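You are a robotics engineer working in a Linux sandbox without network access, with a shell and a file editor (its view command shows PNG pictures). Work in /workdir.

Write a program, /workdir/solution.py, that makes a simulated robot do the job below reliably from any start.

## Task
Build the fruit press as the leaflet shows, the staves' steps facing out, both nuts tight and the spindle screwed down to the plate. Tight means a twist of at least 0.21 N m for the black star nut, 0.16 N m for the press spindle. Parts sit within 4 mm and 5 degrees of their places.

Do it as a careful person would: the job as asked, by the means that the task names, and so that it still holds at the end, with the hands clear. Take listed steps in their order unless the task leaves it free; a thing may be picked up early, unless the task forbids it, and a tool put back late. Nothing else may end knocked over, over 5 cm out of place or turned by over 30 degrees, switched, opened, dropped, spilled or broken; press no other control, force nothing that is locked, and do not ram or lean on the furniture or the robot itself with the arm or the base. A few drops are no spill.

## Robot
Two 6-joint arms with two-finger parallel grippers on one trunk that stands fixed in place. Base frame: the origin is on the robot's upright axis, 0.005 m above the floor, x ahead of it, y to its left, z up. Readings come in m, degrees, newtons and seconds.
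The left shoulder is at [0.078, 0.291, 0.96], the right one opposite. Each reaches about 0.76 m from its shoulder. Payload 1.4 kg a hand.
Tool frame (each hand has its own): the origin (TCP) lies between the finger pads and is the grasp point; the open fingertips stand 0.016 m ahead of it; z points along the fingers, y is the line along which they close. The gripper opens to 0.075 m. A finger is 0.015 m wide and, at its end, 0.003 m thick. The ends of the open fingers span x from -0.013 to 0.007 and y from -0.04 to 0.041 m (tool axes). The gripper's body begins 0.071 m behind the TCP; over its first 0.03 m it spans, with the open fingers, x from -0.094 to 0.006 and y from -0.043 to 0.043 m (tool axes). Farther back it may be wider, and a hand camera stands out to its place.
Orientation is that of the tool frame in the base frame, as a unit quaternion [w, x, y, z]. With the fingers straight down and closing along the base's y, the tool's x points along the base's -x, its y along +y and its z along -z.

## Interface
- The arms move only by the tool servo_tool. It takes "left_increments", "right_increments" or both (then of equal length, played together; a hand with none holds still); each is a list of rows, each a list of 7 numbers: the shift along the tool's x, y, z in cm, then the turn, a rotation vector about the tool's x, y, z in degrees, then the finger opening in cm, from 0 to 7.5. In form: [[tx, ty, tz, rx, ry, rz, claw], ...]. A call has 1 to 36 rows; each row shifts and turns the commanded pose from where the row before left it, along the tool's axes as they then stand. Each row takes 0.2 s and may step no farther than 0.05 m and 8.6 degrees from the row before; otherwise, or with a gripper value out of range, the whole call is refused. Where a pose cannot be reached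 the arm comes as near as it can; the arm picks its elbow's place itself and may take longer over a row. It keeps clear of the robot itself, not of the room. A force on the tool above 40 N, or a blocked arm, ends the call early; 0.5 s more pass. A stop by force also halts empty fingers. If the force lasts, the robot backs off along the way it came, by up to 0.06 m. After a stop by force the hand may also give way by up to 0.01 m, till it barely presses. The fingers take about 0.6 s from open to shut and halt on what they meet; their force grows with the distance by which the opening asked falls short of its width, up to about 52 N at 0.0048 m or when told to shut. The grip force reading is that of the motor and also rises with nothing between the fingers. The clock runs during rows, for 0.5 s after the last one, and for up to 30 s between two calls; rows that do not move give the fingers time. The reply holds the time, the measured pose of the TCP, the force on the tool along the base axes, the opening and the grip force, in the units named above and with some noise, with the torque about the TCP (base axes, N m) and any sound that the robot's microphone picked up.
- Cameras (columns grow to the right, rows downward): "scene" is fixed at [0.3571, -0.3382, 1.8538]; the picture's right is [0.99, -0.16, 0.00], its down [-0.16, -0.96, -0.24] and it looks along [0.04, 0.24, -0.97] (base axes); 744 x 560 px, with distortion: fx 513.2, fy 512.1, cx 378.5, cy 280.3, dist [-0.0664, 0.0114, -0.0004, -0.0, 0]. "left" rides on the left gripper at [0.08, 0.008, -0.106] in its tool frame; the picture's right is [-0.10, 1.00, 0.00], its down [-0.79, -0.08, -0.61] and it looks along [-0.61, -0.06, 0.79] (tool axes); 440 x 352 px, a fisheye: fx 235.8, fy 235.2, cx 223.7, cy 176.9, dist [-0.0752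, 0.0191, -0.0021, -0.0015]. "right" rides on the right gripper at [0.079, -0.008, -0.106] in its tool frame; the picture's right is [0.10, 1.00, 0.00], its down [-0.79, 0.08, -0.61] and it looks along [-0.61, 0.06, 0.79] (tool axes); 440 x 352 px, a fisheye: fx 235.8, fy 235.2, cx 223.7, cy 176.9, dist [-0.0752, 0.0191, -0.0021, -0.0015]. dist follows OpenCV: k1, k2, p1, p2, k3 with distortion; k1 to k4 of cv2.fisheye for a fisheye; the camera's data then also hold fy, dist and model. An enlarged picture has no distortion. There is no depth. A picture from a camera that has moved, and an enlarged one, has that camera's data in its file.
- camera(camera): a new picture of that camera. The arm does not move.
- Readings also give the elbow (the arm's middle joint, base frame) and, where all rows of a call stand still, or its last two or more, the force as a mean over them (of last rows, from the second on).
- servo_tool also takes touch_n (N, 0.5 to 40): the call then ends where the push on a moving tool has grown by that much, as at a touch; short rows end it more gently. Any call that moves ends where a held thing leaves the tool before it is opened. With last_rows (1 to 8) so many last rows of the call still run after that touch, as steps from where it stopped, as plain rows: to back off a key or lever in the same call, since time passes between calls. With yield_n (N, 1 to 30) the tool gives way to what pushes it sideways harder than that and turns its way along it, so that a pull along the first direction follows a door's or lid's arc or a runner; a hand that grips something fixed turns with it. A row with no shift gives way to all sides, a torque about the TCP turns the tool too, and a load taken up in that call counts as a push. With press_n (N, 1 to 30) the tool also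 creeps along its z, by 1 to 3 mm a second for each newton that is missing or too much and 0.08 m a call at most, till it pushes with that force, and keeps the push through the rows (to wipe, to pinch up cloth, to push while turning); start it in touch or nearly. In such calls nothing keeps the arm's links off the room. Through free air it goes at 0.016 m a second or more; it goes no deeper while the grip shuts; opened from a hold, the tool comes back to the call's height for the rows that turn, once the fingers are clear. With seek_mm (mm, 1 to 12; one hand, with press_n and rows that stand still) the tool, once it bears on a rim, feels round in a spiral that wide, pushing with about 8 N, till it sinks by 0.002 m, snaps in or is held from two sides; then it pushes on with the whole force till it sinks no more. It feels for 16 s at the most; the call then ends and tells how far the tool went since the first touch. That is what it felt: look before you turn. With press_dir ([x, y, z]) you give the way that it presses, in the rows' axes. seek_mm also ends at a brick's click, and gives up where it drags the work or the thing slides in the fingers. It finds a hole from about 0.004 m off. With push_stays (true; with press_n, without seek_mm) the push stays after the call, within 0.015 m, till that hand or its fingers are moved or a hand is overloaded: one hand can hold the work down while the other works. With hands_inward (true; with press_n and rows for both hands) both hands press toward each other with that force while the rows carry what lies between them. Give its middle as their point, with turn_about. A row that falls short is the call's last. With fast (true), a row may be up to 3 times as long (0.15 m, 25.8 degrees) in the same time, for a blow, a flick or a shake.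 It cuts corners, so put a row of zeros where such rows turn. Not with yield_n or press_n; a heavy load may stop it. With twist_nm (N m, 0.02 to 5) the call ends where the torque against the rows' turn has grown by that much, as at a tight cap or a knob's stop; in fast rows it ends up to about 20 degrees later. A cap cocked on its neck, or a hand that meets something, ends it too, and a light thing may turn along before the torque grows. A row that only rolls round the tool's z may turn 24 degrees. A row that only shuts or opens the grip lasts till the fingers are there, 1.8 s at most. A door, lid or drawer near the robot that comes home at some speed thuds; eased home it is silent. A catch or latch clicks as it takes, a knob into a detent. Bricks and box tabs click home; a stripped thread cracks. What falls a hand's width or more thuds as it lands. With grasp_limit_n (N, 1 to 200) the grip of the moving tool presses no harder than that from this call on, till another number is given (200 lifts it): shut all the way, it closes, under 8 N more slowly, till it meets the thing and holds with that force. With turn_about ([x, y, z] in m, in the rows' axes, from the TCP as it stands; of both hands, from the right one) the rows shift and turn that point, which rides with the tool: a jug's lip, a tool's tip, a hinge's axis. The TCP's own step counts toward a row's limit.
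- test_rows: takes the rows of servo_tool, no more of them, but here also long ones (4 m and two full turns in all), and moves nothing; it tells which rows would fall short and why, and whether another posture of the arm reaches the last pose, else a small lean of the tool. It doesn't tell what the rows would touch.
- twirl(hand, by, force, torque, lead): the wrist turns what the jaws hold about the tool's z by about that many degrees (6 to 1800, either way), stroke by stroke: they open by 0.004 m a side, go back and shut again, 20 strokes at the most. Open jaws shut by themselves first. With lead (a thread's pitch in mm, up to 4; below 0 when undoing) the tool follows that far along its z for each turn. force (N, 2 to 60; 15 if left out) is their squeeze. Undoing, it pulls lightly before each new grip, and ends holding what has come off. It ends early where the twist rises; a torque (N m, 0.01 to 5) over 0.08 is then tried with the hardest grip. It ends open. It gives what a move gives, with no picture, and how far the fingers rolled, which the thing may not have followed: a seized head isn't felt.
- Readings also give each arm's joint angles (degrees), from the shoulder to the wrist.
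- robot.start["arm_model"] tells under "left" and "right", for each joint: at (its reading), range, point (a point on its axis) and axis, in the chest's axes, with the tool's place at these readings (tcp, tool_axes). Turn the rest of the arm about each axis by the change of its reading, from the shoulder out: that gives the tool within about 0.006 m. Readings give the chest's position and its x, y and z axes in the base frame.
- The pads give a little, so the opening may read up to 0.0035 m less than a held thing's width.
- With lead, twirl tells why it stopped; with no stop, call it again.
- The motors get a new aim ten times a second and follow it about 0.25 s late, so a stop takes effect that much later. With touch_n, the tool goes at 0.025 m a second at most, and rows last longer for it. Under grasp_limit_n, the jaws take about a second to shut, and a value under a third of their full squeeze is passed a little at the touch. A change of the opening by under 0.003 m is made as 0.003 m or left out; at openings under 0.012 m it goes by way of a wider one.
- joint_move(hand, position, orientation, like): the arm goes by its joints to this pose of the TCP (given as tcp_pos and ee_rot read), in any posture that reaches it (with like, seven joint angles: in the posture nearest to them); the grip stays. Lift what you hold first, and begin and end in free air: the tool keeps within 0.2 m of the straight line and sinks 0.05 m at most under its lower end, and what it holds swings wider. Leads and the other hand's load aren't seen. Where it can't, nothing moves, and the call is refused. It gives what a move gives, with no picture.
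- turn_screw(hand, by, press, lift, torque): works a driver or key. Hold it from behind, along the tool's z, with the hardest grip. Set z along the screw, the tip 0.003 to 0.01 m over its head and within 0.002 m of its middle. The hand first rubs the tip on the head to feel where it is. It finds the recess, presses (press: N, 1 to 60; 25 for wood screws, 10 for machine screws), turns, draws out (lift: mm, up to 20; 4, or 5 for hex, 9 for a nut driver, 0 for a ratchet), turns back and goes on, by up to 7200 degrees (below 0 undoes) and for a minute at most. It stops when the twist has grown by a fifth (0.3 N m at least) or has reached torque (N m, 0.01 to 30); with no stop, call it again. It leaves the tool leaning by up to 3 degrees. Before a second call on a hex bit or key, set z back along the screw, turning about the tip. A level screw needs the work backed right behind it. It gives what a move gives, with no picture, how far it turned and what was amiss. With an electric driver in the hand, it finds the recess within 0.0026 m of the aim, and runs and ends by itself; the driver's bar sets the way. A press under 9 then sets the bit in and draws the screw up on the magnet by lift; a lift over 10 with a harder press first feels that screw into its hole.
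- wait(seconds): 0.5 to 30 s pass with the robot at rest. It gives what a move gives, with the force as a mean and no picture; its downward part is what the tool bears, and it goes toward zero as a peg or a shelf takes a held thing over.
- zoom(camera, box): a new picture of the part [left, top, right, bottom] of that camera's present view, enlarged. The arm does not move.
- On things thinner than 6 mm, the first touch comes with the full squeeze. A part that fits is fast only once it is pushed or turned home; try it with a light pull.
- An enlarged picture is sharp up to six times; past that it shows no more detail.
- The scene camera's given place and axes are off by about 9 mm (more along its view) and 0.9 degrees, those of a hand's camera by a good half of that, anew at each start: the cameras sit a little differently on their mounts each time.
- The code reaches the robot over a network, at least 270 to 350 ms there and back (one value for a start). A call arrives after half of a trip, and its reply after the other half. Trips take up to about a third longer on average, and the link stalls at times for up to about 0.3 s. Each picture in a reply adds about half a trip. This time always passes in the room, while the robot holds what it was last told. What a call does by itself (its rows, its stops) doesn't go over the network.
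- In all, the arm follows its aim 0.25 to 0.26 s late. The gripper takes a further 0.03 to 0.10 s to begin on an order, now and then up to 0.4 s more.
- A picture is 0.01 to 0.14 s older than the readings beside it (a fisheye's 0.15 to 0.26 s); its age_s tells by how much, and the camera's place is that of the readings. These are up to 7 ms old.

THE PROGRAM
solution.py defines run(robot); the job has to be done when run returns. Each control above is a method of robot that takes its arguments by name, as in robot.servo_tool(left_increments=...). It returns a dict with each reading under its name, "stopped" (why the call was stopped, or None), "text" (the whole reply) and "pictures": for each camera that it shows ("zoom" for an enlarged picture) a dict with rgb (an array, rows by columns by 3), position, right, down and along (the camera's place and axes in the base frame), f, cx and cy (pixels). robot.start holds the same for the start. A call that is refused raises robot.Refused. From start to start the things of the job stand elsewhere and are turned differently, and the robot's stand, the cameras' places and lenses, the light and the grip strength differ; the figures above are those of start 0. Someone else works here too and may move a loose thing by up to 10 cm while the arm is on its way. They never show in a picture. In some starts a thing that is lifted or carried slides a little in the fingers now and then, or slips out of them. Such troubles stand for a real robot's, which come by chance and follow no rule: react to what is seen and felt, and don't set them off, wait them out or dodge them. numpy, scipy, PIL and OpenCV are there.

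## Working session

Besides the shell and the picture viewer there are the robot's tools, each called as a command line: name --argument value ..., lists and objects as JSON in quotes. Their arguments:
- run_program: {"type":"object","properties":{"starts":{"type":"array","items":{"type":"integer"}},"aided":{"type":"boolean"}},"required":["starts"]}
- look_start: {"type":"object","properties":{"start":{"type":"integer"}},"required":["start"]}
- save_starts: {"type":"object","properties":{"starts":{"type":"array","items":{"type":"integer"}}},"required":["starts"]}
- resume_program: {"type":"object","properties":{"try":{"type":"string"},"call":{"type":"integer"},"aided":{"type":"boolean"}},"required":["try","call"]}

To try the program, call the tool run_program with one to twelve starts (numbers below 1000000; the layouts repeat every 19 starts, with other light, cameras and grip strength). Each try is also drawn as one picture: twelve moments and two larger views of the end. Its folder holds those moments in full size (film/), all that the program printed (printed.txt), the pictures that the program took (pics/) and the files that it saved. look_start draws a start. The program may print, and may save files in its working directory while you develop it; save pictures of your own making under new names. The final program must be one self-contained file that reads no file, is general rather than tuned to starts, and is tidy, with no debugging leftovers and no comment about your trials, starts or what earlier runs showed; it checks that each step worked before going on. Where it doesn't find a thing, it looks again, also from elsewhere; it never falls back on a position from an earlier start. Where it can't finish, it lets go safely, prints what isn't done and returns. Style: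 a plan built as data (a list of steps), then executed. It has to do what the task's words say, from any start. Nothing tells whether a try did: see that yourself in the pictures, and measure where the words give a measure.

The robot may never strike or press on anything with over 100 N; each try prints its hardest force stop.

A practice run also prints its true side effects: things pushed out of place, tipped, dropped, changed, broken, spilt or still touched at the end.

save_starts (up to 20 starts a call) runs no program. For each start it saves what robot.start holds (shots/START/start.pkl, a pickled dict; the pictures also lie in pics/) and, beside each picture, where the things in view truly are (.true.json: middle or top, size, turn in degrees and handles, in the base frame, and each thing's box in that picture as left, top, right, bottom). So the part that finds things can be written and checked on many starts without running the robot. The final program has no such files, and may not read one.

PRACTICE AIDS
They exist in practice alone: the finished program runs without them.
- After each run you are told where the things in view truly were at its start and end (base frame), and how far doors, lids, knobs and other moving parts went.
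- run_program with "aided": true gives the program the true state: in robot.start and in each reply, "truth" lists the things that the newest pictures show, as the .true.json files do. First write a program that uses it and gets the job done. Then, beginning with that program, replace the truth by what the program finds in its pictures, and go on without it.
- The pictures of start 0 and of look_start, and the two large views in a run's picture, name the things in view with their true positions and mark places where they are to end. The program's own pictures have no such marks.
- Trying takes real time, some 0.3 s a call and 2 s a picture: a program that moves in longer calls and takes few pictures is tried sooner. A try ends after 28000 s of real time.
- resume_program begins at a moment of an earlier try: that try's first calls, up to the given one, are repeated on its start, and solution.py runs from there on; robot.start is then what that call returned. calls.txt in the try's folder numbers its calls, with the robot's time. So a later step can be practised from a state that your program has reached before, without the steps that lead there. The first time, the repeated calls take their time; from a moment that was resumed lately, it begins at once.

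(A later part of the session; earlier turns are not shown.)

```bash
cd /workdir && ls -la . src dev && wc -l src/*.py && cat dev/harness.py && cat dev/ed.py && cat lg
```

```text
.:
total 68
drwxr-xr-x 10 agent agent 4096 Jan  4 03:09 .
drwxr-xr-x 22 root  root  4096 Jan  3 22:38 ..
drwxr-xr-x  4 agent agent 4096 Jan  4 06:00 dev
-rwxr-xr-x  1 agent agent  361 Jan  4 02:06 lg
-rw-r--r--  1 agent agent 1029 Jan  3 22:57 mont.py
-rw-r--r--  1 agent agent  597 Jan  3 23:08 mt.py
drwxr-xr-x  4 agent agent 4096 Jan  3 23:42 old
-rw-r--r--  1 agent agent  687 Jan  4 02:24 ov.py
drwxr-xr-x  2 agent agent 4096 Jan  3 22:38 pics
drwxr-xr-x 64 agent agent 4096 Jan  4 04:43 runs
drwxr-xr-x 78 agent agent 4096 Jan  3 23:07 shots
-rw-r--r--  1 agent agent  603 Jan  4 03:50 solution.py
drwxr-xr-x  2 agent agent 4096 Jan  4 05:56 src
drwxr-xr-x  3 agent agent 4096 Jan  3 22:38 start0
-rw-r--r--  1 agent agent 1092 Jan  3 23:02 tab.py
-rw-r--r--  1 agent agent  876 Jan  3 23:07 tab2.py
drwxr-xr-x  2 agent agent 4096 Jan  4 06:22 v

dev:
total 2312
drwxr-xr-x  4 agent agent   4096 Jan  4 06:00 .
drwxr-xr-x 10 agent agent   4096 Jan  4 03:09 ..
drwxr-xr-x  2 agent agent   4096 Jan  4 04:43 __pycache__
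-rw-r--r--  1 agent agent   1448 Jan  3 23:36 armcal.py
-rw-r--r--  1 agent agent  13354 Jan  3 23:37 c_vision_old.py
-rw-r--r--  1 agent agent 730618 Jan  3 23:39 cal.pkl
-rw-r--r--  1 agent agent 730618 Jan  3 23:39 cal1.pkl
-rw-r--r--  1 agent agent 730618 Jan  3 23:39 cal2.pkl
-rw-r--r--  1 agent agent   2615 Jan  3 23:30 collect_cal.py
-rw-r--r--  1 agent agent   1071 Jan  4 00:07 det.py
-rw-r--r--  1 agent agent    307 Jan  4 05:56 ed.py
-rw-r--r--  1 agent agent   1991 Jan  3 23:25 fitarm.py
-rw-r--r--  1 agent agent   1762 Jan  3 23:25 fitarm2.py
-rw-r--r--  1 agent agent   2374 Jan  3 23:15 fitbase.py
-rw-r--r--  1 agent agent   3000 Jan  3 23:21 fitbase2.py
-rw-r--r--  1 agent agent   2493 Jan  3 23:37 fitbase3.py
-rw-r--r--  1 agent agent   2242 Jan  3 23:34 fitfinger.py
-rw-r--r--  1 agent agent   5844 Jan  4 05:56 harness.py
-rw-r--r--  1 agent agent   1335 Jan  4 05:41 jobcost.py
-rw-r--r--  1 agent agent   3955 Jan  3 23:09 k0.py
-rw-r--r--  1 agent agent   2291 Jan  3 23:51 lib.py
-rw-r--r--  1 agent agent   2669 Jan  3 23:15 man.py
-rw-r--r--  1 agent agent   3636 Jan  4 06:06 mock.py
-rw-r--r--  1 agent agent    893 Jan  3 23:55 off.py
-rw-r--r--  1 agent agent   1465 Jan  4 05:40 plans.py
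-rw-r--r--  1 agent agent   1094 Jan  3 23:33 plot.py
-rw-r--r--  1 agent agent    390 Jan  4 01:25 runner_all.py
-rw-r--r--  1 agent agent   3957 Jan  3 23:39 shapes.py
-rw-r--r--  1 agent agent    763 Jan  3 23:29 stat.py
drwxr-xr-x  2 agent agent   4096 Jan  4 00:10 sv
-rw-r--r--  1 agent agent   4716 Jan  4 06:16 t.py
-rw-r--r--  1 agent agent    991 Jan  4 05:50 t2.py
-rw-r--r--  1 agent agent   1394 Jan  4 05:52 t3.py
-rw-r--r--  1 agent agent   1825 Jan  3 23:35 t4.py
-rw-r--r--  1 agent agent   1348 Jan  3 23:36 t5.py
-rw-r--r--  1 agent agent   1748 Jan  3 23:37 t6.py
-rw-r--r--  1 agent agent   2169 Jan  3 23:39 t7.py
-rw-r--r--  1 agent agent   2168 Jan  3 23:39 t8.py
-rw-r--r--  1 agent agent   1009 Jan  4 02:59 top.py

src:
total 164
drwxr-xr-x  2 agent agent  4096 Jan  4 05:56 .
drwxr-xr-x 10 agent agent  4096 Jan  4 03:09 ..
-rw-r--r--  1 agent agent  7002 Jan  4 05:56 a_geom.py
-rw-r--r--  1 agent agent 10932 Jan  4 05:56 b_models.py
-rw-r--r--  1 agent agent 20785 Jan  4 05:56 c_vision.py
-rw-r--r--  1 agent agent  3736 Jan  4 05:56 d_kin.py
-rw-r--r--  1 agent agent 13776 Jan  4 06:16 e_arm.py
-rw-r--r--  1 agent agent 19493 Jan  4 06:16 f_plan.py
-rw-r--r--  1 agent agent  6570 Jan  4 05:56 g_find.py
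-rw-r--r--  1 agent agent 22141 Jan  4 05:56 h_world.py
-rw-r--r--  1 agent agent 14579 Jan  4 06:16 i_skills.py
-rw-r--r--  1 agent agent  5930 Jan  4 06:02 j_screw.py
-rw-r--r--  1 agent agent  5039 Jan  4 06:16 k_reach.py
-rw-r--r--  1 agent agent  4604 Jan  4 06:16 z_main.py
   201 src/a_geom.py
   168 src/b_models.py
   426 src/c_vision.py
    79 src/d_kin.py
   269 src/e_arm.py
   352 src/f_plan.py
   102 src/g_find.py
   373 src/h_world.py
   306 src/i_skills.py
   114 src/j_screw.py
   101 src/k_reach.py
    98 src/z_main.py
  2589 total
"""development runner: builds module `press` from src, logs, saves checkpoints"""
import sys,os,types,glob,pickle,time,traceback,shutil
for k in ('OMP_NUM_THREADS','OPENBLAS_NUM_THREADS'): os.environ[k]='1'
import numpy as np, cv2
cv2.setNumThreads(1)
np.set_printoptions(precision=2,suppress=True,linewidth=220)
S={'calls':0,'time':0,'out':None,'fits':0,'truth':None,'robot':None,'pics':True,'t0':time.time()}
def LOG(*a):
    print(f"[{S['calls']} {S['time']:.0f}]",*[round(float(x),3) if isinstance(x,float) else x for x in a],file=S['out'],flush=True)
def overlay(view,found=None,size=420,bodies=None):
    sc=size/max(view.size)
    im=cv2.resize(view.rgb[:,:,::-1],None,fx=sc,fy=sc,interpolation=cv2.INTER_CUBIC)
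    if bodies is not None:
        R=P.Rendering(view,[b for b in dict.fromkeys([*bodies,*view.blockers]) if view.shows(b)]); found=[(P.Edges(R,b,4,500),0,0) for b in bodies if b in R.placed]
    for e,*_ in found:
        if e.view is not view or not len(e.points): continue
        l,g,b=e.match(1.5); uv=(view.pixels(l)+.5)*sc-.5
        for p,w in zip(np.clip(uv,-9,9999),b): cv2.circle(im,(int(p[0]*16),int(p[1]*16)),10,(255,255,0) if w>.5 else (255,0,255),-1,cv2.LINE_AA,4)
    return im
def sheet(ims,cols,name):
    H=max(i.shape[0] for i in ims);W=max(i.shape[1] for i in ims);n=-(-len(ims)//cols)
    o=np.zeros((H*n,W*min(cols,len(ims)),3),np.uint8)
    for k,i in enumerate(ims): o[k//cols*H:k//cols*H+i.shape[0],k%cols*W:k%cols*W+i.shape[1]]=i
    cv2.imwrite(name,o)
def DEBUG_FIT(views,found):
    S['last']=views,found
    if S['pics'] and S['out'] and views and not hasattr(views[0],'old') and sys._getframe(2).f_code.co_name!='try_pose':
        S['fits']+=1; sheet([overlay(v,found) for v in views],4,f"o/{S['calls']:04d}_{S['fits']%1000:03d}.jpg")
def build(src='/workdir/src'):
    global P
    P=types.ModuleType('press'); sys.modules['press']=P
    P.__dict__.update(LOG=LOG,DEBUG_FIT=DEBUG_FIT,CHECKPOINT=checkpoint,COMPARE=compare,TRACE=lambda:[f"{f.name}:{f.lineno}" for f in traceback.extract_tb(sys.exc_info()[2])])
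    for f in sorted(glob.glob(src+'/[a-z]_*.py')): exec(compile(open(f).read(),f,'exec'),P.__dict__)
    P.View.__getstate__=lambda v:{**v.__dict__,'colour':None}
    def back(v,d): v.__dict__.update(d); v.colour=P.log_colours(v.rgb,v.gain)
    P.View.__setstate__=back
    init=P.View.__init__
    def init2(v,picture,camera,gain): init(v,picture,camera,gain); v.gain=gain
    P.View.__init__=init2
    return P
def shared():
    d={'robot':S['robot'],'grip':P.GRIPPER_MESH}
    for k,v in P.__dict__.items():
        if isinstance(v,P.Kind): d[k]=v; d[k+'.mesh']=v.mesh
    for i,m in enumerate(P.FINGER_MESHES+P.LINK_MESHES[:4]): d[f'm{i}']=m
    return d
def dump(obj,name):
    ids={id(v):k for k,v in shared().items() if v is not None}
    class W(pickle.Pickler):
        def persistent_id(s,o): return ids.get(id(o))
    with open(name,'wb') as f: W(f).dump(obj)
def load(name):
    d=shared()
    class R(pickle.Unpickler):
        def persistent_load(s,k): return d[k]
    out=R(open(name,'rb')).load(); w=out[0]
    w.steps={s.kind:s for s in P.PLAN if s.places is not None}; w.__dict__.setdefault('last_seen',[]); w.__dict__.setdefault('surveyed',True)
    return out
def checkpoint(world,tag,extra=None):
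    if S['out']: dump((world,extra,S['calls']),f"ck/{S['calls']:04d}_{S['time']:.1f}_{tag}.pkl"); LOG('CHECKPOINT',tag,'real',round(time.time()-S['t0']),'cpu',round(time.process_time()))
NAMES={'base':'press base','cup':'cup','stave':'stave','black hoop':'black hoop','steel hoop':'steel hoop','plate':'plate','crossbar':'crossbar','nut':'nut','spindle':'spindle'}
def compare(world,things,truth=None,log=LOG):
    """belief against the truth, both taken relative to the base"""
    truth=truth or S['truth']
    if not truth: return
    b=[t for t in truth if 'press base' in t['name']]
    if b: S['base']=b[0]
    b=S['base']; W=world.base.T; yaw=P.bearing(W[:3,0])
    M=P.yawed(yaw,[*b['centre'][:2],b['foot_top_z'][0]])@P.pose([0,.0298,0])@P.inv(W); out=[]
    for th in things:
        c=[t for t in truth if NAMES.get(th.kind.name,'?') in t['name']]
        if not c: continue
        p=P.apply(M,th.centre()); t=min(c,key=lambda t:P.norm(p-t['centre']))
        e=(p-t['centre'])*1e3,P.wrap(P.bearing(th.T[:3,0])/P.DEG-t['yaw'],360/th.kind.turns)
        log('  truth',th.kind.name,e[0].round(1),'yaw',round(e[1],1),'tilt',round(np.degrees(np.arccos(min(th.T[2,2],1))),1),t['tilt'],'true z',round(1e3*(t['foot_top_z'][0]-b['foot_top_z'][0]))); out.append((th,t,*e))
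    return out
class Spy:
    def __init__(s,robot): s._r=robot; s.start=robot.start; s.Refused=robot.Refused; S['truth']=robot.start.get('truth'); S['time']=robot.start.get('time_s',0)
    def __getattr__(s,name):
        def call(**k):
            try: r=getattr(s._r,name)(**k)
            except s.Refused as e: LOG('REFUSED',name,e); raise
            S['calls']+=1; S['time']=r.get('time_s',S['time']); S['truth']=r.pop('truth',S['truth']); S['reply']=r
            if S['out']: print(S['calls'],name,{a:(np.round(b,3).tolist() if 'increments' in a else b) for a,b in k.items()},repr(r['text']),file=S['raw'])
            if 'left_width' in r:
                extra=[l for l in r['text'].split('\n') if not l.startswith(('left_','right_','chest','time_s','left joints allow','right joints allow'))]
                if extra or r['stopped']: LOG('  !!',name,r['stopped'],extra)
            return r
        return call
def begin(robot,src='/workdir/src'):
    for d in ('o','ck'): os.makedirs(d,exist_ok=True)
    shutil.copytree(src,'src',dirs_exist_ok=True)
    S['out']=open('log.txt','w'); S['raw']=open('raw.txt','w',buffering=1); S['robot']=Spy(robot); return build(os.path.abspath('src')),S['robot']
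def resume(name):
    world,extra,S['calls']=load(name); return world,extra
def sub(f,a,b):
    f='/workdir/src/'+f if '/' not in f else f
    s=open(f).read(); assert s.count(a)==1,(f,a,s.count(a)); open(f,'w').write(s.replace(a,b))
def between(f,a,b,new):
    f='/workdir/src/'+f; s=open(f).read(); i=s.index(a); j=s.index(b,i) if b else len(s); open(f,'w').write(s[:i]+new+s[j:])
#!/bin/bash
# compact log: lg dir [extra exclusions] [from-pattern] [to-pattern]
grep -v "cand\|nudge${2:+\\|$2}" runs/$1/log.txt | sed -n "/${3:-.}/,/${4:-XXXX}/p" | sed 's/np.int64//g; s/np.float64//g; s/  */ /g; s/\[ /[/g; s/\(\.[0-9][0-9]\)[0-9]*/\1/g' | cut -c1-130 | awk '/\] fit /{f=$0; sub(/.*fit/,"",f); n++; next} {print $0 (n?" |" n "x" f:""); n=0}'
```

```bash
cd /workdir && cat src/z_main.py src/k_reach.py
```

```text
# ---------------------------------------------------------------- the job

Step = namedtuple("Step", "what skill kind count places gates degrees thread pitch torque", defaults=(None, 1, None, (), 1.5, 0, 0, 0))


def turned(count, *place, phase=0):
    """Poses at a place on the press (mm), evenly turned."""
    return yawed((phase + np.arange(count) * 360 / count) * DEG, np.array(place) * MM)


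POCKETS = turned(8, 0, 0, 0) @ pose(np.array([0, 58.5, 60]) * MM)
POST_ENDS = np.vstack([turned(24, x, 0, 194) for x in (-102, 102)])
PLAN = [
    Step("the cup under the spout", slide_in, CUP, 1, turned(24, 0, -115, 14.2)),
    *[Step(f"stave {k} in its pocket, step outward", insert_stave, STAVE, k, POCKETS, [(16, 0.7)]) for k in range(1, 9)],
    Step("the black hoop round the staves' feet", insert, BLACK_HOOP, 1, turned(2, 0, 0, 76, phase=90), [(79, 2), (57, 0.9)]),
    Step("the steel hoop on the staves' steps", insert, STEEL_HOOP, 1, turned(2, 0, 0, 133, phase=90), [(22, 1.3)]),
    Step("the plate in the basket", insert, PLATE, 1, turned(24, 0, 0, 76), [(79, 1.3)]),
    Step("the crossbar on the posts", insert, BAR, 1, turned(2, 0, 0, 178), [(27, 0.7)], (1, 1, 0.4)),
    Step("the first nut on its thread", start_thread, NUT, 1, POST_ENDS, [(11, 0.7)], thread=7.6, pitch=1.25),
    Step("the first nut tight", tighten, NUT, 1, pitch=1.25, torque=0.21),
    Step("the second nut on its thread", start_thread, NUT, 2, POST_ENDS, [(11, 0.7)], thread=7.6, pitch=1.25),
    Step("the second nut tight", tighten, NUT, 2, pitch=1.25, torque=0.21),
    Step("the spindle in its thread", start_thread, SPINDLE, 1, turned(24, 0, 0, 173), [(27, 0.9)], thread=16.8, pitch=4),
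    Step("the spindle tight on the plate", tighten, SPINDLE, 1, pitch=4, torque=0.16),
]


def undone(world):
    return [step for step in PLAN if sum(thing.tight or not step.torque for thing in world.fitted(step.kind)) < step.count]


def free_hands(world):
    """Put down what the hands still hold, or leave it where it is half in its place, and get the fingers clear."""
    for arm in world.arms:
        if thing := arm.held:
            arm.grip(0, thing.kind.squeeze)
            if not grasps_that_fit(arm, thing.kind).any() and arm.width < 0.0025:
                world.forget(thing)
                thing.put(thing.T, world.level)
                arm.held = None
            elif thing.place and thing.sits_well(thread=world.steps[thing.kind].thread):
                let_go(world, arm, thing.T, world.base)
            else:
                with contextlib.suppress(Trouble):
                    inspect(world, arm, [arm.eye, world.eye], [thing], 0.008)
                put_down(world, arm)
        if clearance(arm, arm.q, world.things) < 0.012:
            arm.grip(max(arm.opening, arm.width + 0.006 * (arm.width > arm.opening + 0.002)))
            arm.travel([displaced(arm, arm.q, height * Z) for height in (0.015, 0.04)])


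def audit(world):
    """Look closely at all that is fitted."""
    for kind in world.steps:
        for thing in world.fitted(kind) if kind is NUT else ():
            world.check([thing])
        if kind not in (NUT, STAVE):
            world.check(world.fitted(kind))
    world.park()
    world.review()


def run(robot):
    world, setbacks, shaken = World(robot, PLAN), Counter(), False
    while True:
        what = "".join(step.what for step in undone(world)[:1]) or "the last check"
        try:
            if not world.surveyed:
                world.survey()
            if shaken:
                free_hands(world)
                for thing in world.things:
                    world.classify(thing)
                world.park()
            world.review()
            CHECKPOINT(world, f"step{len(PLAN) - len(undone(world))}")  # DEV
            shaken = False
            if steps := undone(world):
                steps[0].skill(world, steps[0])
                continue
            audit(world)
            if not undone(world):
                return print("The press is built.")
            raise Trouble("not everything sits well")
        except (Trouble, robot.Refused) as trouble:
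            print(f"Setback with {what}: {trouble}")
            LOG("TROUBLE", what, trouble, TRACE())  # DEV
            shaken = True
            setbacks[what] += 3 if isinstance(trouble, Hopeless) else 1
            if setbacks[what] > 8:
                break
    for tidy_up in (free_hands, World.park):
        with contextlib.suppress(Trouble, robot.Refused):
            tidy_up(world)
    print("Not done:", "; ".join(step.what for step in undone(world)) or what)


# ---------------------------------------------------------------- parts that the hands can't get at

RAKE_GRASPS = [4, 8, len(PLATE.grasps) // 2 + 4, len(PLATE.grasps) // 2 + 8]


def pull_base(world, shift, crowd):
    """Clear the way, pinch the spout and pull the base a little, with no more force than it takes."""
    base = world.base
    parts = [thing for kind in world.steps for thing in world.loose(kind)]
    others = [thing for thing in world.things if thing not in (base, *parts) and thing.kind is not CUP]
    costs = true_costs(world, BASE, base.T, rough_costs(world, BASE, base.T[None])[0], 0.005, [*LIFT, pose(shift)], others)
    if costs.min() == np.inf:
        return
    k, number = np.unravel_index((costs - np.tile(LEANS, 2)).argmin(), costs.shape)
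    arm = world.arms[k]
    q = arm.solve([UPRIGHT, *LIFT, pose(shift)] @ base.T @ BASE.grasps[number])
    for thing in sorted(parts, key=lambda thing: world.reach(thing.centre())):
        if thing in crowd or clearance(arm, q, [thing], 0.045).min() < 0.004:
            set_aside(world, thing, [apply(base.T, -0.1 * Y) + shift])
    world.make_way(world.other(arm))
    reach_for(world, arm, base, number)
    opening, goal = arm.opening, shifted(arm.tool.T, shift)
    arm.grip(0)
    for force in range(2, 25, 3):
        rest = (goal - arm.tool.T)[:3, 3] @ unit(shift)
        LOG("  pull", force, rest / MM, arm.width / MM, arm.miss(goal, (0, 0, 0)) / np.repeat([MM, DEG], 3))  # DEV
        if rest < 0.004 or not grasps_that_fit(arm, BASE).any():
            break
        path = arm.toward(np.array([shifted(goal, -back * unit(shift)) for back in np.linspace(rest, 0.001, 12)]))
        arm.follow(path, False, np.array([arm.strain(force * unit(shift), (0, 0, 0), q) for q in path]))
    base.put(shifted(base.T, (shift + (arm.tool.T - goal)[:3, 3]) * (1, 1, 0)), world.level)
    arm.relax()
    arm.grip(opening)
    arm.lift()
    see(world, [arm.eye, world.eye], base, 6, 5)


def drag(world, thing, plan):
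    """Lower the shut fingers or the held plate behind a part, and draw it over the table."""
    arm, before = plan.arm, thing.centre()
    world.make_way(world.other(arm))
    arm.grip(0)
    world.move(arm, arm.solve(shifted(plan.start, 0.04 * Z)))
    see(world, [arm.eye, world.eye], thing)
    start = shifted(plan.start, thing.centre() - before)
    arm.settle(shifted(start, 0.025 * Z), tolerance((1.5, 1.5, 4), 5), plan.hook, 5)
    arm.glide(start, 0.004)
    arm.settle(start, tolerance((4, 4, 1.5), 6), plan.hook, 3)
    end = shifted(start, plan.slack + plan.shift)
    arm.glide(shifted(end, -0.005 * Z), 0.003, learn=False)
    thing.put(shifted(thing.T, plan.shift), world.level)
    arm.glide(shifted(end, -0.8 * plan.slack), 0.003, learn=False)
    arm.lift()
    see(world, [arm.eye, world.eye], thing, 9, 15)


def drag_near(world, thing, arms, limit):
    """Drag a part, while there is a way that costs less than `limit`; gives whether it can then be picked up."""
    for _ in range(4):
        plan = plan_drag(world, thing, slides(world, thing), arms, arms[0].held and arms[0].held.local)
        if plan is None or plan.cost > limit:
            return False
        drag(world, thing, plan)
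        if pick_costs(world, thing).min() < np.inf:
            return True
    return False


def rake_near(world, thing):
    """Draw a far part near with the plate, held by its stem; gives whether there was a way to try."""
    options = slides(world, thing)
    for number in RAKE_GRASPS:
        hold = inv(PLATE.grasps[number])
        plan = plan_drag(world, thing, options, world.arms, hold)
        if plan:
            bias = np.full((2, len(PLATE.grasps)), np.inf)
            bias[world.arms.index(plan.arm), number + len(LEANS) * np.arange(len(ROUND))] = 0
            take(world, PLATE, shifted(plan.start, 0.04 * Z) @ hold @ yawed(np.array(ROUND) * DEG), [], bias.ravel())
            drag_near(world, thing, [plan.arm], np.inf)
            put_down(world, plan.arm, shun=[thing.centre()])
            return True
    return False


def free_part(world, thing, plan_for):
    """Drag a part nearer if it can't be picked up; move what else keeps `plan_for` from finding a carry."""
    near, before = pick_costs(world, thing).min() < np.inf, thing.centre()
    for other in [other for kind in world.steps for other in world.loose(kind) if other is not thing]:
        if (near or pick_costs(world, thing, without=[other]).min() < 6) and pick_costs(world, other).min() < np.inf:
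            world.things.remove(other)
            carry = plan_for([thing])
            world.things.append(other)
            if carry:
                return set_aside(world, other, [before, carry.to[:3, 3]])
    if drag_near(world, thing, world.arms, 6) or (thing.kind is not PLATE and world.loose(PLATE) and rake_near(world, thing)):
        return None
    drag_near(world, thing, world.arms, np.inf)
    if norm(thing.centre() - before) < 0.01:
        raise Hopeless(f"no hand can bring the {thing.kind.name} to its place")
```

```bash
cd /workdir && cat src/i_skills.py src/j_screw.py
```

```text
# ---------------------------------------------------------------- handling the parts

def holding(arm, T):
    """The tool's pose when what it holds has the pose T."""
    return T @ inv(arm.held.local)


def roomiest_opening(world, arm, thing, T, width):
    """How far to open the fingers round a thing so that they stay clear of both it and its neighbours."""
    others = [other for other in world.things if other not in (thing, world.table)]
    q = arm.solve(np.array([T, shifted(T, 0.02 * Z)]))
    gaps = np.minimum(np.array([12, 9, 7, 5, 3, 1.8]) * MM, (WIDE_OPEN - width) / 2)
    return width + 2 * max(gaps, key=lambda gap: min(gap, clearance(arm, q, others, width + 2 * gap).min() + 0.001) + gap / 5)


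def flat_axes(T):
    """Level axes, the second of which is the line along which the fingers close."""
    closing = unit(T[:3, 1] * (1, 1, 0))
    return np.array([np.cross(closing, Z), closing, Z]).T


def grasps_that_fit(arm, kind):
    """The grasps that the fingers' present opening allows."""
    return (kind.widths - 0.0045 < arm.width) & (arm.width < kind.widths + 0.003) & (arm.width > 0.0012)


def reach_for(world, arm, thing, number):
    """Bring the open fingers round a thing, for one of its grasps."""
    grasp, width = thing.kind.grasps[number], thing.kind.widths[number]
    if room(thing.skin(), [Shadow(world.other(arm))], enough=0.1) < 0.08:
        world.make_way(world.other(arm))
    arm.grip(roomiest_opening(world, arm, thing, thing.T @ grasp, width))
    world.move(arm, arm.solve(shifted(thing.T @ grasp, 0.04 * Z)))
    see(world, [arm.eye, world.eye], thing)
    axes, gap = flat_axes(thing.T @ grasp), (arm.opening - width) / 2 / MM
    arm.settle(shifted(thing.T @ grasp, 0.03 * Z), tolerance((3, gap / 3, 8), 2, axes))
    arm.glide(shifted(thing.T @ grasp, 0.002 * Z))
    world.look([arm.eye], [thing], 0.004)
    arm.settle(thing.T @ grasp, tolerance((2, 1.3, 1.6), 2, axes))


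def see(world, eyes, thing, mm=2, degrees=5):
    """Find a loose thing again near where it is believed to be."""
    world.may_have_moved(thing, mm, degrees)
    quality = world.look(eyes, [thing], (4 + 1.5 * mm) * MM, 1 + mm)
    if world.turned_round(eyes, thing):
        raise Mistaken(f"the {thing.kind.name} is the other way round")
    if quality < 0.5:
        world.forget(thing)
        raise Trouble(f"the {thing.kind.name} is not where it was expected")
    COMPARE(world, [thing])  # DEV


def take_hold(world, arm, thing, skew=0.7):
    """Shut the fingers on a thing, which then rides with the tool; one that stood askew turns to lie flat on the pads."""
    kind, opening = thing.kind, arm.opening
    arm.grip(0, kind.squeeze)
    offs = inv(arm.tool.T) @ thing.T @ kind.grasps
    misfit = norm(offs[:, :3, 3], axis=1) + 0.015 * norm(offs[:, :3, :3] - np.eye(3), axis=(1, 2)) + ~grasps_that_fit(arm, kind)
    number = misfit.argmin()
    LOG("  gripped", kind.name, number, kind.widths[number] / MM, arm.width / MM, misfit[number])  # DEV
    if misfit[number] > 0.05:
        arm.grip(opening)
        raise Trouble(f"the fingers did not close properly on the {kind.name}")
    off = twist(offs[number]) * (1, 0, 1, 0, 1, 0)
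    thing.parent, thing.local, arm.held = arm.tool, pose(off[:3], off[3:]) @ inv(kind.grasps[number]), thing
    world.belief.reset(thing, (1.5, 0.4, 1.5), (skew, 3, skew), arm.tool.T)


def pick_up(world, arm, thing, number):
    reach_for(world, arm, thing, number)
    take_hold(world, arm, thing, 0.7 + 2 * min(thing.kind.costs[number], 2))
    thing.place = None
    arm.lift()
    inspect(world, arm, [arm.eye, world.eye], [thing], 0.008)
    COMPARE(world, [thing])  # DEV
    LOG("  in hand", twist(thing.local @ thing.kind.grasps[number]) / np.repeat([MM, DEG], 3))  # DEV


def inspect(world, arm, eyes, bodies, reach, slide=1.0, regions=None):
    """See how the held thing sits in the fingers, allowing for ever larger slides."""
    before, best = world.belief.save(), (0, None)
    for slide, reach, tries in ((slide, reach, 2), (5, 0.016, 8), (14, 0.025, 20)):
        world.belief.loosen(arm.held, min(slide, 6) * np.array([1.5, 0.2, 1.5]), slide * np.array([0.5, 3, 0.5]), arm.tool.T)
        best = max(best, (world.look(eyes, bodies, reach, tries, regions), world.belief.save()), key=first)
        world.belief.restore(before)
        if best[0] > FAIR_FIT:
            break
    if best[0] < POOR_FIT:
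        raise Trouble(f"the {arm.held.kind.name} does not sit in the fingers")
    world.belief.restore(best[1])


def let_go(world, arm, T, parent):
    """Open the fingers, taking the held thing to be at T from now on."""
    thing = arm.held
    opening = roomiest_opening(world, arm, thing, arm.tool.T, arm.width + 0.001)
    thing.put(T, parent)
    arm.held = None
    arm.relax()
    arm.grip(opening)
    world.belief.reset(thing, 0.5, 0)


def put_down(world, arm, wish=None, shun=None):
    thing, T = arm.held, place_aside(world, arm, wish, shun)
    world.move(arm, arm.solve(holding(arm, shifted(T, 0.04 * Z))))
    with contextlib.suppress(Trouble):
        inspect(world, arm, [arm.eye, world.eye], [thing], 0.008)
    if not can_hold_at(world, arm, [T]):
        raise Trouble(f"the {thing.kind.name} has slid in the fingers")
    arm.glide(holding(arm, shifted(T, 0.01 * Z)))
    arm.settle(holding(arm, shifted(T, 0.008 * Z)), tolerance(4, (1, 1, 3)), thing.local[:3, 3])
    arm.glide(shifted(arm.tool.T, (T[2, 3] - thing.T[2, 3] - 0.007) * Z), 0.003, learn=False)
    let_go(world, arm, shifted(T, (thing.T - T)[:3, 3] * (1, 1, 0)), world.level)
    arm.lift()
    see(world, [arm.eye, world.eye], thing)


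def can_hold_at(world, arm, places):
    """Whether the hand can bring the held part to some poses, as it now sits in the fingers."""
    q = arm.solve(holding(arm, np.array(places)))
    return (np.clip(q, *JOINT_RANGE) == q).all() and clearance(arm, q, world.obstacles(arm), arm.width).min() > -0.004


def set_aside(world, thing, shun):
    """Move a loose part away from some points."""
    costs = pick_costs(world, thing)
    if costs.min() == np.inf:
        raise Trouble(f"the {thing.kind.name} is in the way")
    k, number = np.unravel_index(costs.argmin(), costs.shape)
    pick_up(world, world.arms[k], thing, number)
    put_down(world, world.arms[k], shun=shun)


def take(world, kind, goals, moves, bias):
    """Get a part in hand so that it can go to one of the goals, and make the moves there; gives the last carry."""
    def plan_for(parts):
        return plan_carry(world, parts, goals, moves, bias)

    for _ in range(8):
        if not world.loose(kind):
            raise Hopeless(f"no {kind.name} is to be seen")
        carry = plan_for(world.loose(kind))
        if carry is None:
            free_part(world, min(world.loose(kind), key=lambda thing: world.reach(thing.centre())), plan_for)
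            continue
        with contextlib.suppress(Mistaken):
            pick_up(world, carry.arm, carry.thing, carry.grasp)
            if carry.goal is not None and can_hold_at(world, carry.arm, [UPRIGHT, *moves] @ carry.to):
                return carry
            put_down(world, carry.arm, carry.to if carry.goal is None else None)
    raise Trouble(f"the {kind.name} does not come to hand")


def fetch(world, kind, places, shifts, bias=0.0):
    """Bring a part to the first of some shifts from one of its places, held so that it can go to all of them."""
    bias = bias + np.tile(np.where(kind.costs < MAKESHIFT, 0, np.inf), 2)
    carry = take(world, kind, world.base.T @ places, [pose(world.base.T[:3, :3] @ shift) for shift in shifts], bias)
    carry.thing.place = Frame(places[carry.goal], world.base)
    fitting = Fitting(world, carry.arm, carry.thing)
    fitting.come(fitting.tool_at(shifts[0]))
    if world.turned_round(fitting.eyes, carry.thing):
        raise Mistaken(f"the {kind.name} is held the wrong way round")
    return fitting


class Fitting:
    """A hand at work on a part at its place on the press, watched by all cameras."""

    def __init__(self, world, arm, thing):
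        self.world, self.arm, self.thing, self.off = world, arm, thing, thing.off
        self.eyes = [arm.eye, world.eye]

    def come(self, T, postures=()):
        world, arm = self.world, self.arm
        world.move(arm, arm.solve(T))
        self.eyes = world.watch(arm, self.thing.T[:3, 3] - 0.02 * Z, postures)
        world.belief.loosen(world.base, (0.3, 0.3, 0), (0, 0, 0.1))
        self.look(0.008)

    def tool_at(self, shift):
        return holding(self.arm, self.world.base.T @ shifted(self.thing.place.local, shift))

    def look(self, reach, slide=1.0):
        thing, world = self.thing, self.world
        near = np.vstack([thing.kind.skin * (1.1, 1.1, 0.9), thing.kind.skin - 0.025 * Z, 0.045 * np.array([X, Y, -X, -Y])])
        regions = [near[near[:, 0] * side > 0.03] for side in (-1, 1)] if thing.kind is BAR else [near]
        regions = [apply(thing.T, points) for points in regions]
        bodies = [thing, *(world.fitted(BAR) if thing.kind is SPINDLE else [world.base])]
        if self.arm.held:
            inspect(world, self.arm, self.eyes, bodies, reach, slide, regions)
        elif world.look(self.eyes, bodies, reach, 3, regions) < POOR_FIT:
            raise Trouble(f"the {thing.kind.name} is not where it should be")
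        LOG("  seen", self.off() / np.repeat([MM, DEG], 3), world.belief.doubt(thing, bodies[1]) / MM)  # DEV
        COMPARE(world, [thing])  # DEV

    def line_up(self, height, mm, degrees):
        """Hold the part just over a height, so that a dip of the shoulder alone brings it there in line."""
        arm, place = self.arm, self.thing.place.T
        if not can_hold_at(self.world, arm, [place, shifted(place, (height + 0.008) * Z)]):
            raise Trouble(f"the {self.thing.kind.name} has slid in the fingers")
        if norm(self.off()[:2]) > 0.012 or norm(self.off()[3:]) > 6 * DEG:
            arm.glide(self.tool_at(max(self.off()[2], height + 0.02) * Z))
        arm.glide(self.tool_at((height + 0.008) * Z))
        for attempt in range(4):
            foot = self.thing.local[:3, 3]
            way, lift = arm.swing(foot)
            weight = tolerance((mm, mm, 2.5), degrees, np.array([X, Y, way]).T)
            over = arm.chain(arm.toward(self.tool_at(height * Z)) + 0.005 * lift)[6] @ inv(arm.chain(arm.q)[6]) @ arm.tool.T
            if attempt and norm(weight @ arm.miss(over, foot)) < 1.5:
                break
            arm.settle(over, weight, foot)
            self.look(0.003, 0.1)

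    def dip(self, height):
        """Lower the part to a height with the shoulder alone, which keeps it from wandering."""
        for extra in (0.002, 0.006):
            if self.off()[2] > height + 0.002:
                lift = self.arm.swing(self.thing.local[:3, 3])[1]
                self.arm.follow(self.arm.q - np.linspace(0.002, self.off()[2] - height + extra, 7)[:, None] * lift, learn=False)
                LOG("  dipped", self.off() / np.repeat([MM, DEG], 3))  # DEV

    def work_down(self, height):
        """Lower the part to a height, circling a little where it catches; gives whether it got there."""
        caught = 0
        while caught < 4:
            before = self.off()[2]
            self.arm.glide(self.tool_at(max(before - 0.02, height - 0.002 - 0.003 * caught) * Z), 0.003, False, 0.0018 * caught)
            LOG("  pushed", caught, self.off() / np.repeat([MM, DEG], 3))  # DEV
            self.look(0.006)
            if self.off()[2] < height + 0.0028:
                return True
            caught = caught + 1 if self.off()[2] > before - 0.005 else 0
        return False

    def lower(self, gates, degrees, end=0.0):
        """Bring the part down through some narrow gates, each a height and the play there (mm)."""
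        for _ in range(5):
            for height, mm in gates:
                self.line_up(height * MM, mm, degrees)
                self.dip(max((height - 7) * MM, end))
            if self.work_down(end):
                return
            self.arm.glide(self.tool_at((gates[0][0] + 15) * MM * Z), 0.004, False)
            self.look(0.008)
        raise Trouble(f"the {self.thing.kind.name} does not go into its place")

    def release(self, height=0.0):
        world, thing, off = self.world, self.thing, self.off()
        let_go(world, self.arm, thing.place.T @ yawed(off[5], (*off[:2], height)), world.base)
        world.belief.reset(thing, 1, (1, 1, 2))

    def leave(self):
        """Set the part right within its play and let go of it; take it again if it doesn't stay so."""
        arm, thing = self.arm, self.thing
        for again in (True, True, False):
            for _ in range(3):
                if norm(self.off()[:2]) > 0.0016 or not thing.sits_well(3.5, 2.5):
                    arm.settle(self.tool_at(0.0012 * Z), tolerance((0.8, 0.8, 1.2), 1.2), thing.local[:3, 3], 5)
                    self.look(0.003, 0.3)
            self.release()
            self.look(0.005)
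            if thing.sits_well(2.8, 3.5) or not again:
                break
            take_hold(self.world, arm, thing)
            self.look(0.005)
        arm.lift()
        if not thing.sits_well():
            raise Trouble(f"the {thing.kind.name} does not sit well")


def free_places_of(world, step):
    taken = [thing.place.local[:3, 3] for thing in world.fitted(step.kind)]
    return np.array([T for T in step.places if all(norm(place - T[:3, 3]) > 0.03 for place in taken)])


def insert(world, step, bias=0.0):
    fitting = fetch(world, step.kind, free_places_of(world, step), [(step.gates[0][0] + 25) * MM * Z], bias)
    fitting.lower(step.gates, step.degrees)
    fitting.leave()


def insert_stave(world, step):
    pull = plan_base_shift(world, free_places_of(world, step))
    if pull:
        pull_base(world, *pull)
    costs = filling_costs(world, STAVE, world.base.T @ free_places_of(world, step), LIFT)
    insert(world, step, costs[:, None] - costs.min())


def slide_in(world, step):
    """Set the part down before its place and push it in."""
    before = -0.024 * Y
    fitting = fetch(world, step.kind, step.places, [before + 0.04 * Z, before])
    arm = fitting.arm
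    arm.glide(fitting.tool_at(before + 0.006 * Z))
    arm.settle(fitting.tool_at(before + 0.003 * Z), tolerance(2, 2), fitting.thing.local[:3, 3])
    for push in (0.002, 0.004, 0.006, 0.008):
        arm.glide(fitting.tool_at(push * (Y - Z)), 0.003, learn=False)
        fitting.look(0.005)
        if norm(fitting.off()[:3]) < 0.0028:
            break
    fitting.leave()


# ---------------------------------------------------------------- screwing: the leaning hand swings round like a spanner

FLAT = 45 * DEG


def on_axis(thing, height, yaw):
    return thing.place.T @ yawed(yaw, np.multiply.outer(height, Z))


def swing_costs(world, arm, thing, tools, *shadows):
    q, others = arm.solve(tools), [other for other in (*world.things, *shadows) if other is not thing]
    return np.where(clearance(arm, q, others, thing.kind.widths[0] + 0.016) > 0.001, awkwardness(q), np.inf)


def best_swing(world, thing):
    """The arm, the grasp and the range of yaws that give the longest strokes."""
    yaws, options = np.arange(0, 540, 5) * DEG, []
    for arm, grasp in itertools.product(world.arms, thing.kind.grasps[4:len(LEANS)]):
        cost = np.max([swing_costs(world, arm, thing, on_axis(thing, z, yaws) @ grasp) for z in (0, thing.off()[2] + 0.02)], 0)
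        for count in (10, 19, 28):
            worst = np.lib.stride_tricks.sliding_window_view(cost, count).max(1)
            options.append((worst.min() + 25 / count, arm, grasp, *yaws[worst.argmin() + np.array([0, count - 1])]))
    cost, *swing = min(options, key=first)
    LOG("  swing", cost, swing[0].hand, np.degrees(np.arccos(-swing[1][2, 2])), swing[2] / DEG, swing[3] / DEG)  # DEV
    if cost == np.inf:
        raise Trouble(f"no hand has room to turn the {thing.kind.name}")
    return swing


def stroke(arm, thing, angle, pitch=0.0, press=0.0):
    """Turn the tool about a part's thread, following its pitch (mm)."""
    axis = thing.place.T
    yaws = np.linspace(0, angle, int(abs(angle) / (6.5 * DEG)) + 2)
    yaws = np.r_[yaws[1] / 2, yaws[1:-1], angle - yaws[1] / 2, angle - yaws[1] / 5, angle]
    path = arm.toward(on_axis(thing, yaws * pitch * MM / (2 * np.pi), yaws) @ inv(axis) @ arm.tool.T)
    arm.follow(path, False, np.array([arm.strain(-press * Z, (0, 0, 0), q) for q in path]))


def start_thread(world, step):
    """Set the part on its thread and give it a first turn."""
    (entry, play), = step.gates
    places = free_places_of(world, step)
    cramped = sum(np.minimum(rough_costs(world, step.kind, world.base.T @ places @ yawed(-turn * DEG, step.thread * MM * Z)), 2) for turn in (20, 50))
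    fitting = fetch(world, step.kind, places, [(entry + 25) * MM * Z, step.thread * MM * Z], cramped.reshape(len(places), -1))
    arm, thing = fitting.arm, fitting.thing
    for _ in range(6):
        fitting.line_up(entry * MM, play, step.degrees)
        fitting.dip(max(entry - 6, step.thread - 0.6) * MM)
        if entry - 6 > step.thread:
            fitting.work_down(step.thread * MM)
        fitting.look(0.004)
        yaws = -np.arange(0, 65, 5) * DEG
        usable = swing_costs(world, arm, thing, holding(arm, on_axis(thing, thing.off()[2], yaws)), Shadow(world.other(arm), 0.04)) < 3
        stroke(arm, thing, yaws[max(np.cumprod(usable).sum() - 1, 1)], step.pitch, press=2)
        fitting.look(0.004)
        if thing.off()[2] < (step.thread + 1.6) * MM and norm(thing.off()[:2]) < 0.0018:
            fitting.release(thing.off()[2])
            fitting.look(0.004)
            return arm.lift(0.025)
        arm.glide(fitting.tool_at((entry + 12) * MM * Z), 0.004, False)
        fitting.look(0.008)
    raise Trouble(f"the {thing.kind.name} does not take its thread")


def tighten(world, step):
    """Turn a started part down, stroke by stroke, till it holds back well over the torque asked.

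    The squeeze is limited so that the fingers slip, or are pried apart by the flats, before the thread is overloaded.
    """
    thing = next(thing for thing in world.fitted(step.kind) if not thing.tight)
    arm, grasp, low, high = best_swing(world, thing)
    fitting, width, pitch = Fitting(world, arm, thing), thing.kind.widths[0], step.pitch * MM

    def next_hold():
        yaw = high + wrap(thing.off()[5] - high + 15 * DEG, FLAT) - 15 * DEG
        return on_axis(thing, thing.off()[2], yaw) @ grasp

    def still_to_swing():
        return wrap(bearing((inv(thing.place.T) @ arm.tool.T @ inv(grasp))[:3, 0]) - low)

    arm.grip(width + 0.016)
    fitting.come(shifted(next_hold(), 0.02 * Z), arm.solve(on_axis(thing, thing.off()[2] / 2, np.linspace(low, high, 5)) @ grasp))
    arm.glide(next_hold())
    reckoned = thing.off()[2]
    for count in range(70):
        arm.settle(next_hold(), tolerance((3, 3, 2), (3, 3, 6)))
        arm.regain()
        arm.grip(0, np.clip(1 - reckoned / pitch / 2, 0.5, 1.8) / width)
        if abs(arm.width - width) > 0.004:
            raise Trouble(f"the fingers did not close properly on the {thing.kind.name}")
        height, rest, narrowest = thing.off()[2], still_to_swing(), arm.width
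        while rest > DEG and not thing.tight:
            angle = min(max((reckoned / pitch - 0.35) * 2 * np.pi, 11 * DEG), rest)
            stroke(arm, thing, -angle, step.pitch, press=2 * (count < 2))
            advance = angle / (2 * np.pi) * pitch
            rest, height, reckoned, narrowest = rest - angle, height - advance, reckoned - advance, min(narrowest, arm.width)
            thing.tight = height < 0.002 and (arm.torque[2] > step.torque + 0.18 or arm.width > narrowest + 0.0011)
            LOG("  stroke", count, angle / DEG, height / MM, reckoned / MM, arm.torque, arm.width / MM)  # DEV
        thing.put(on_axis(thing, height, low + still_to_swing()), world.base)
        world.belief.reset(thing, (0.3, 0.3, 1), (0.3, 0.3, 3))
        arm.grip(width + 0.016)
        if thing.tight:
            arm.lift(0.025)
            world.belief.loosen(world.base, (1, 1, 0), (0, 0, 1))
            return fitting.look(0.004)
        stroke(arm, thing, high - low - still_to_swing())
        if count % 3 == 0:
            fitting.look(0.003)
            reckoned += (thing.off()[2] - reckoned) / 2
            if thing.off()[2] > reckoned + 0.002:
                break
    raise Trouble(f"the {thing.kind.name} does not get tight")
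```

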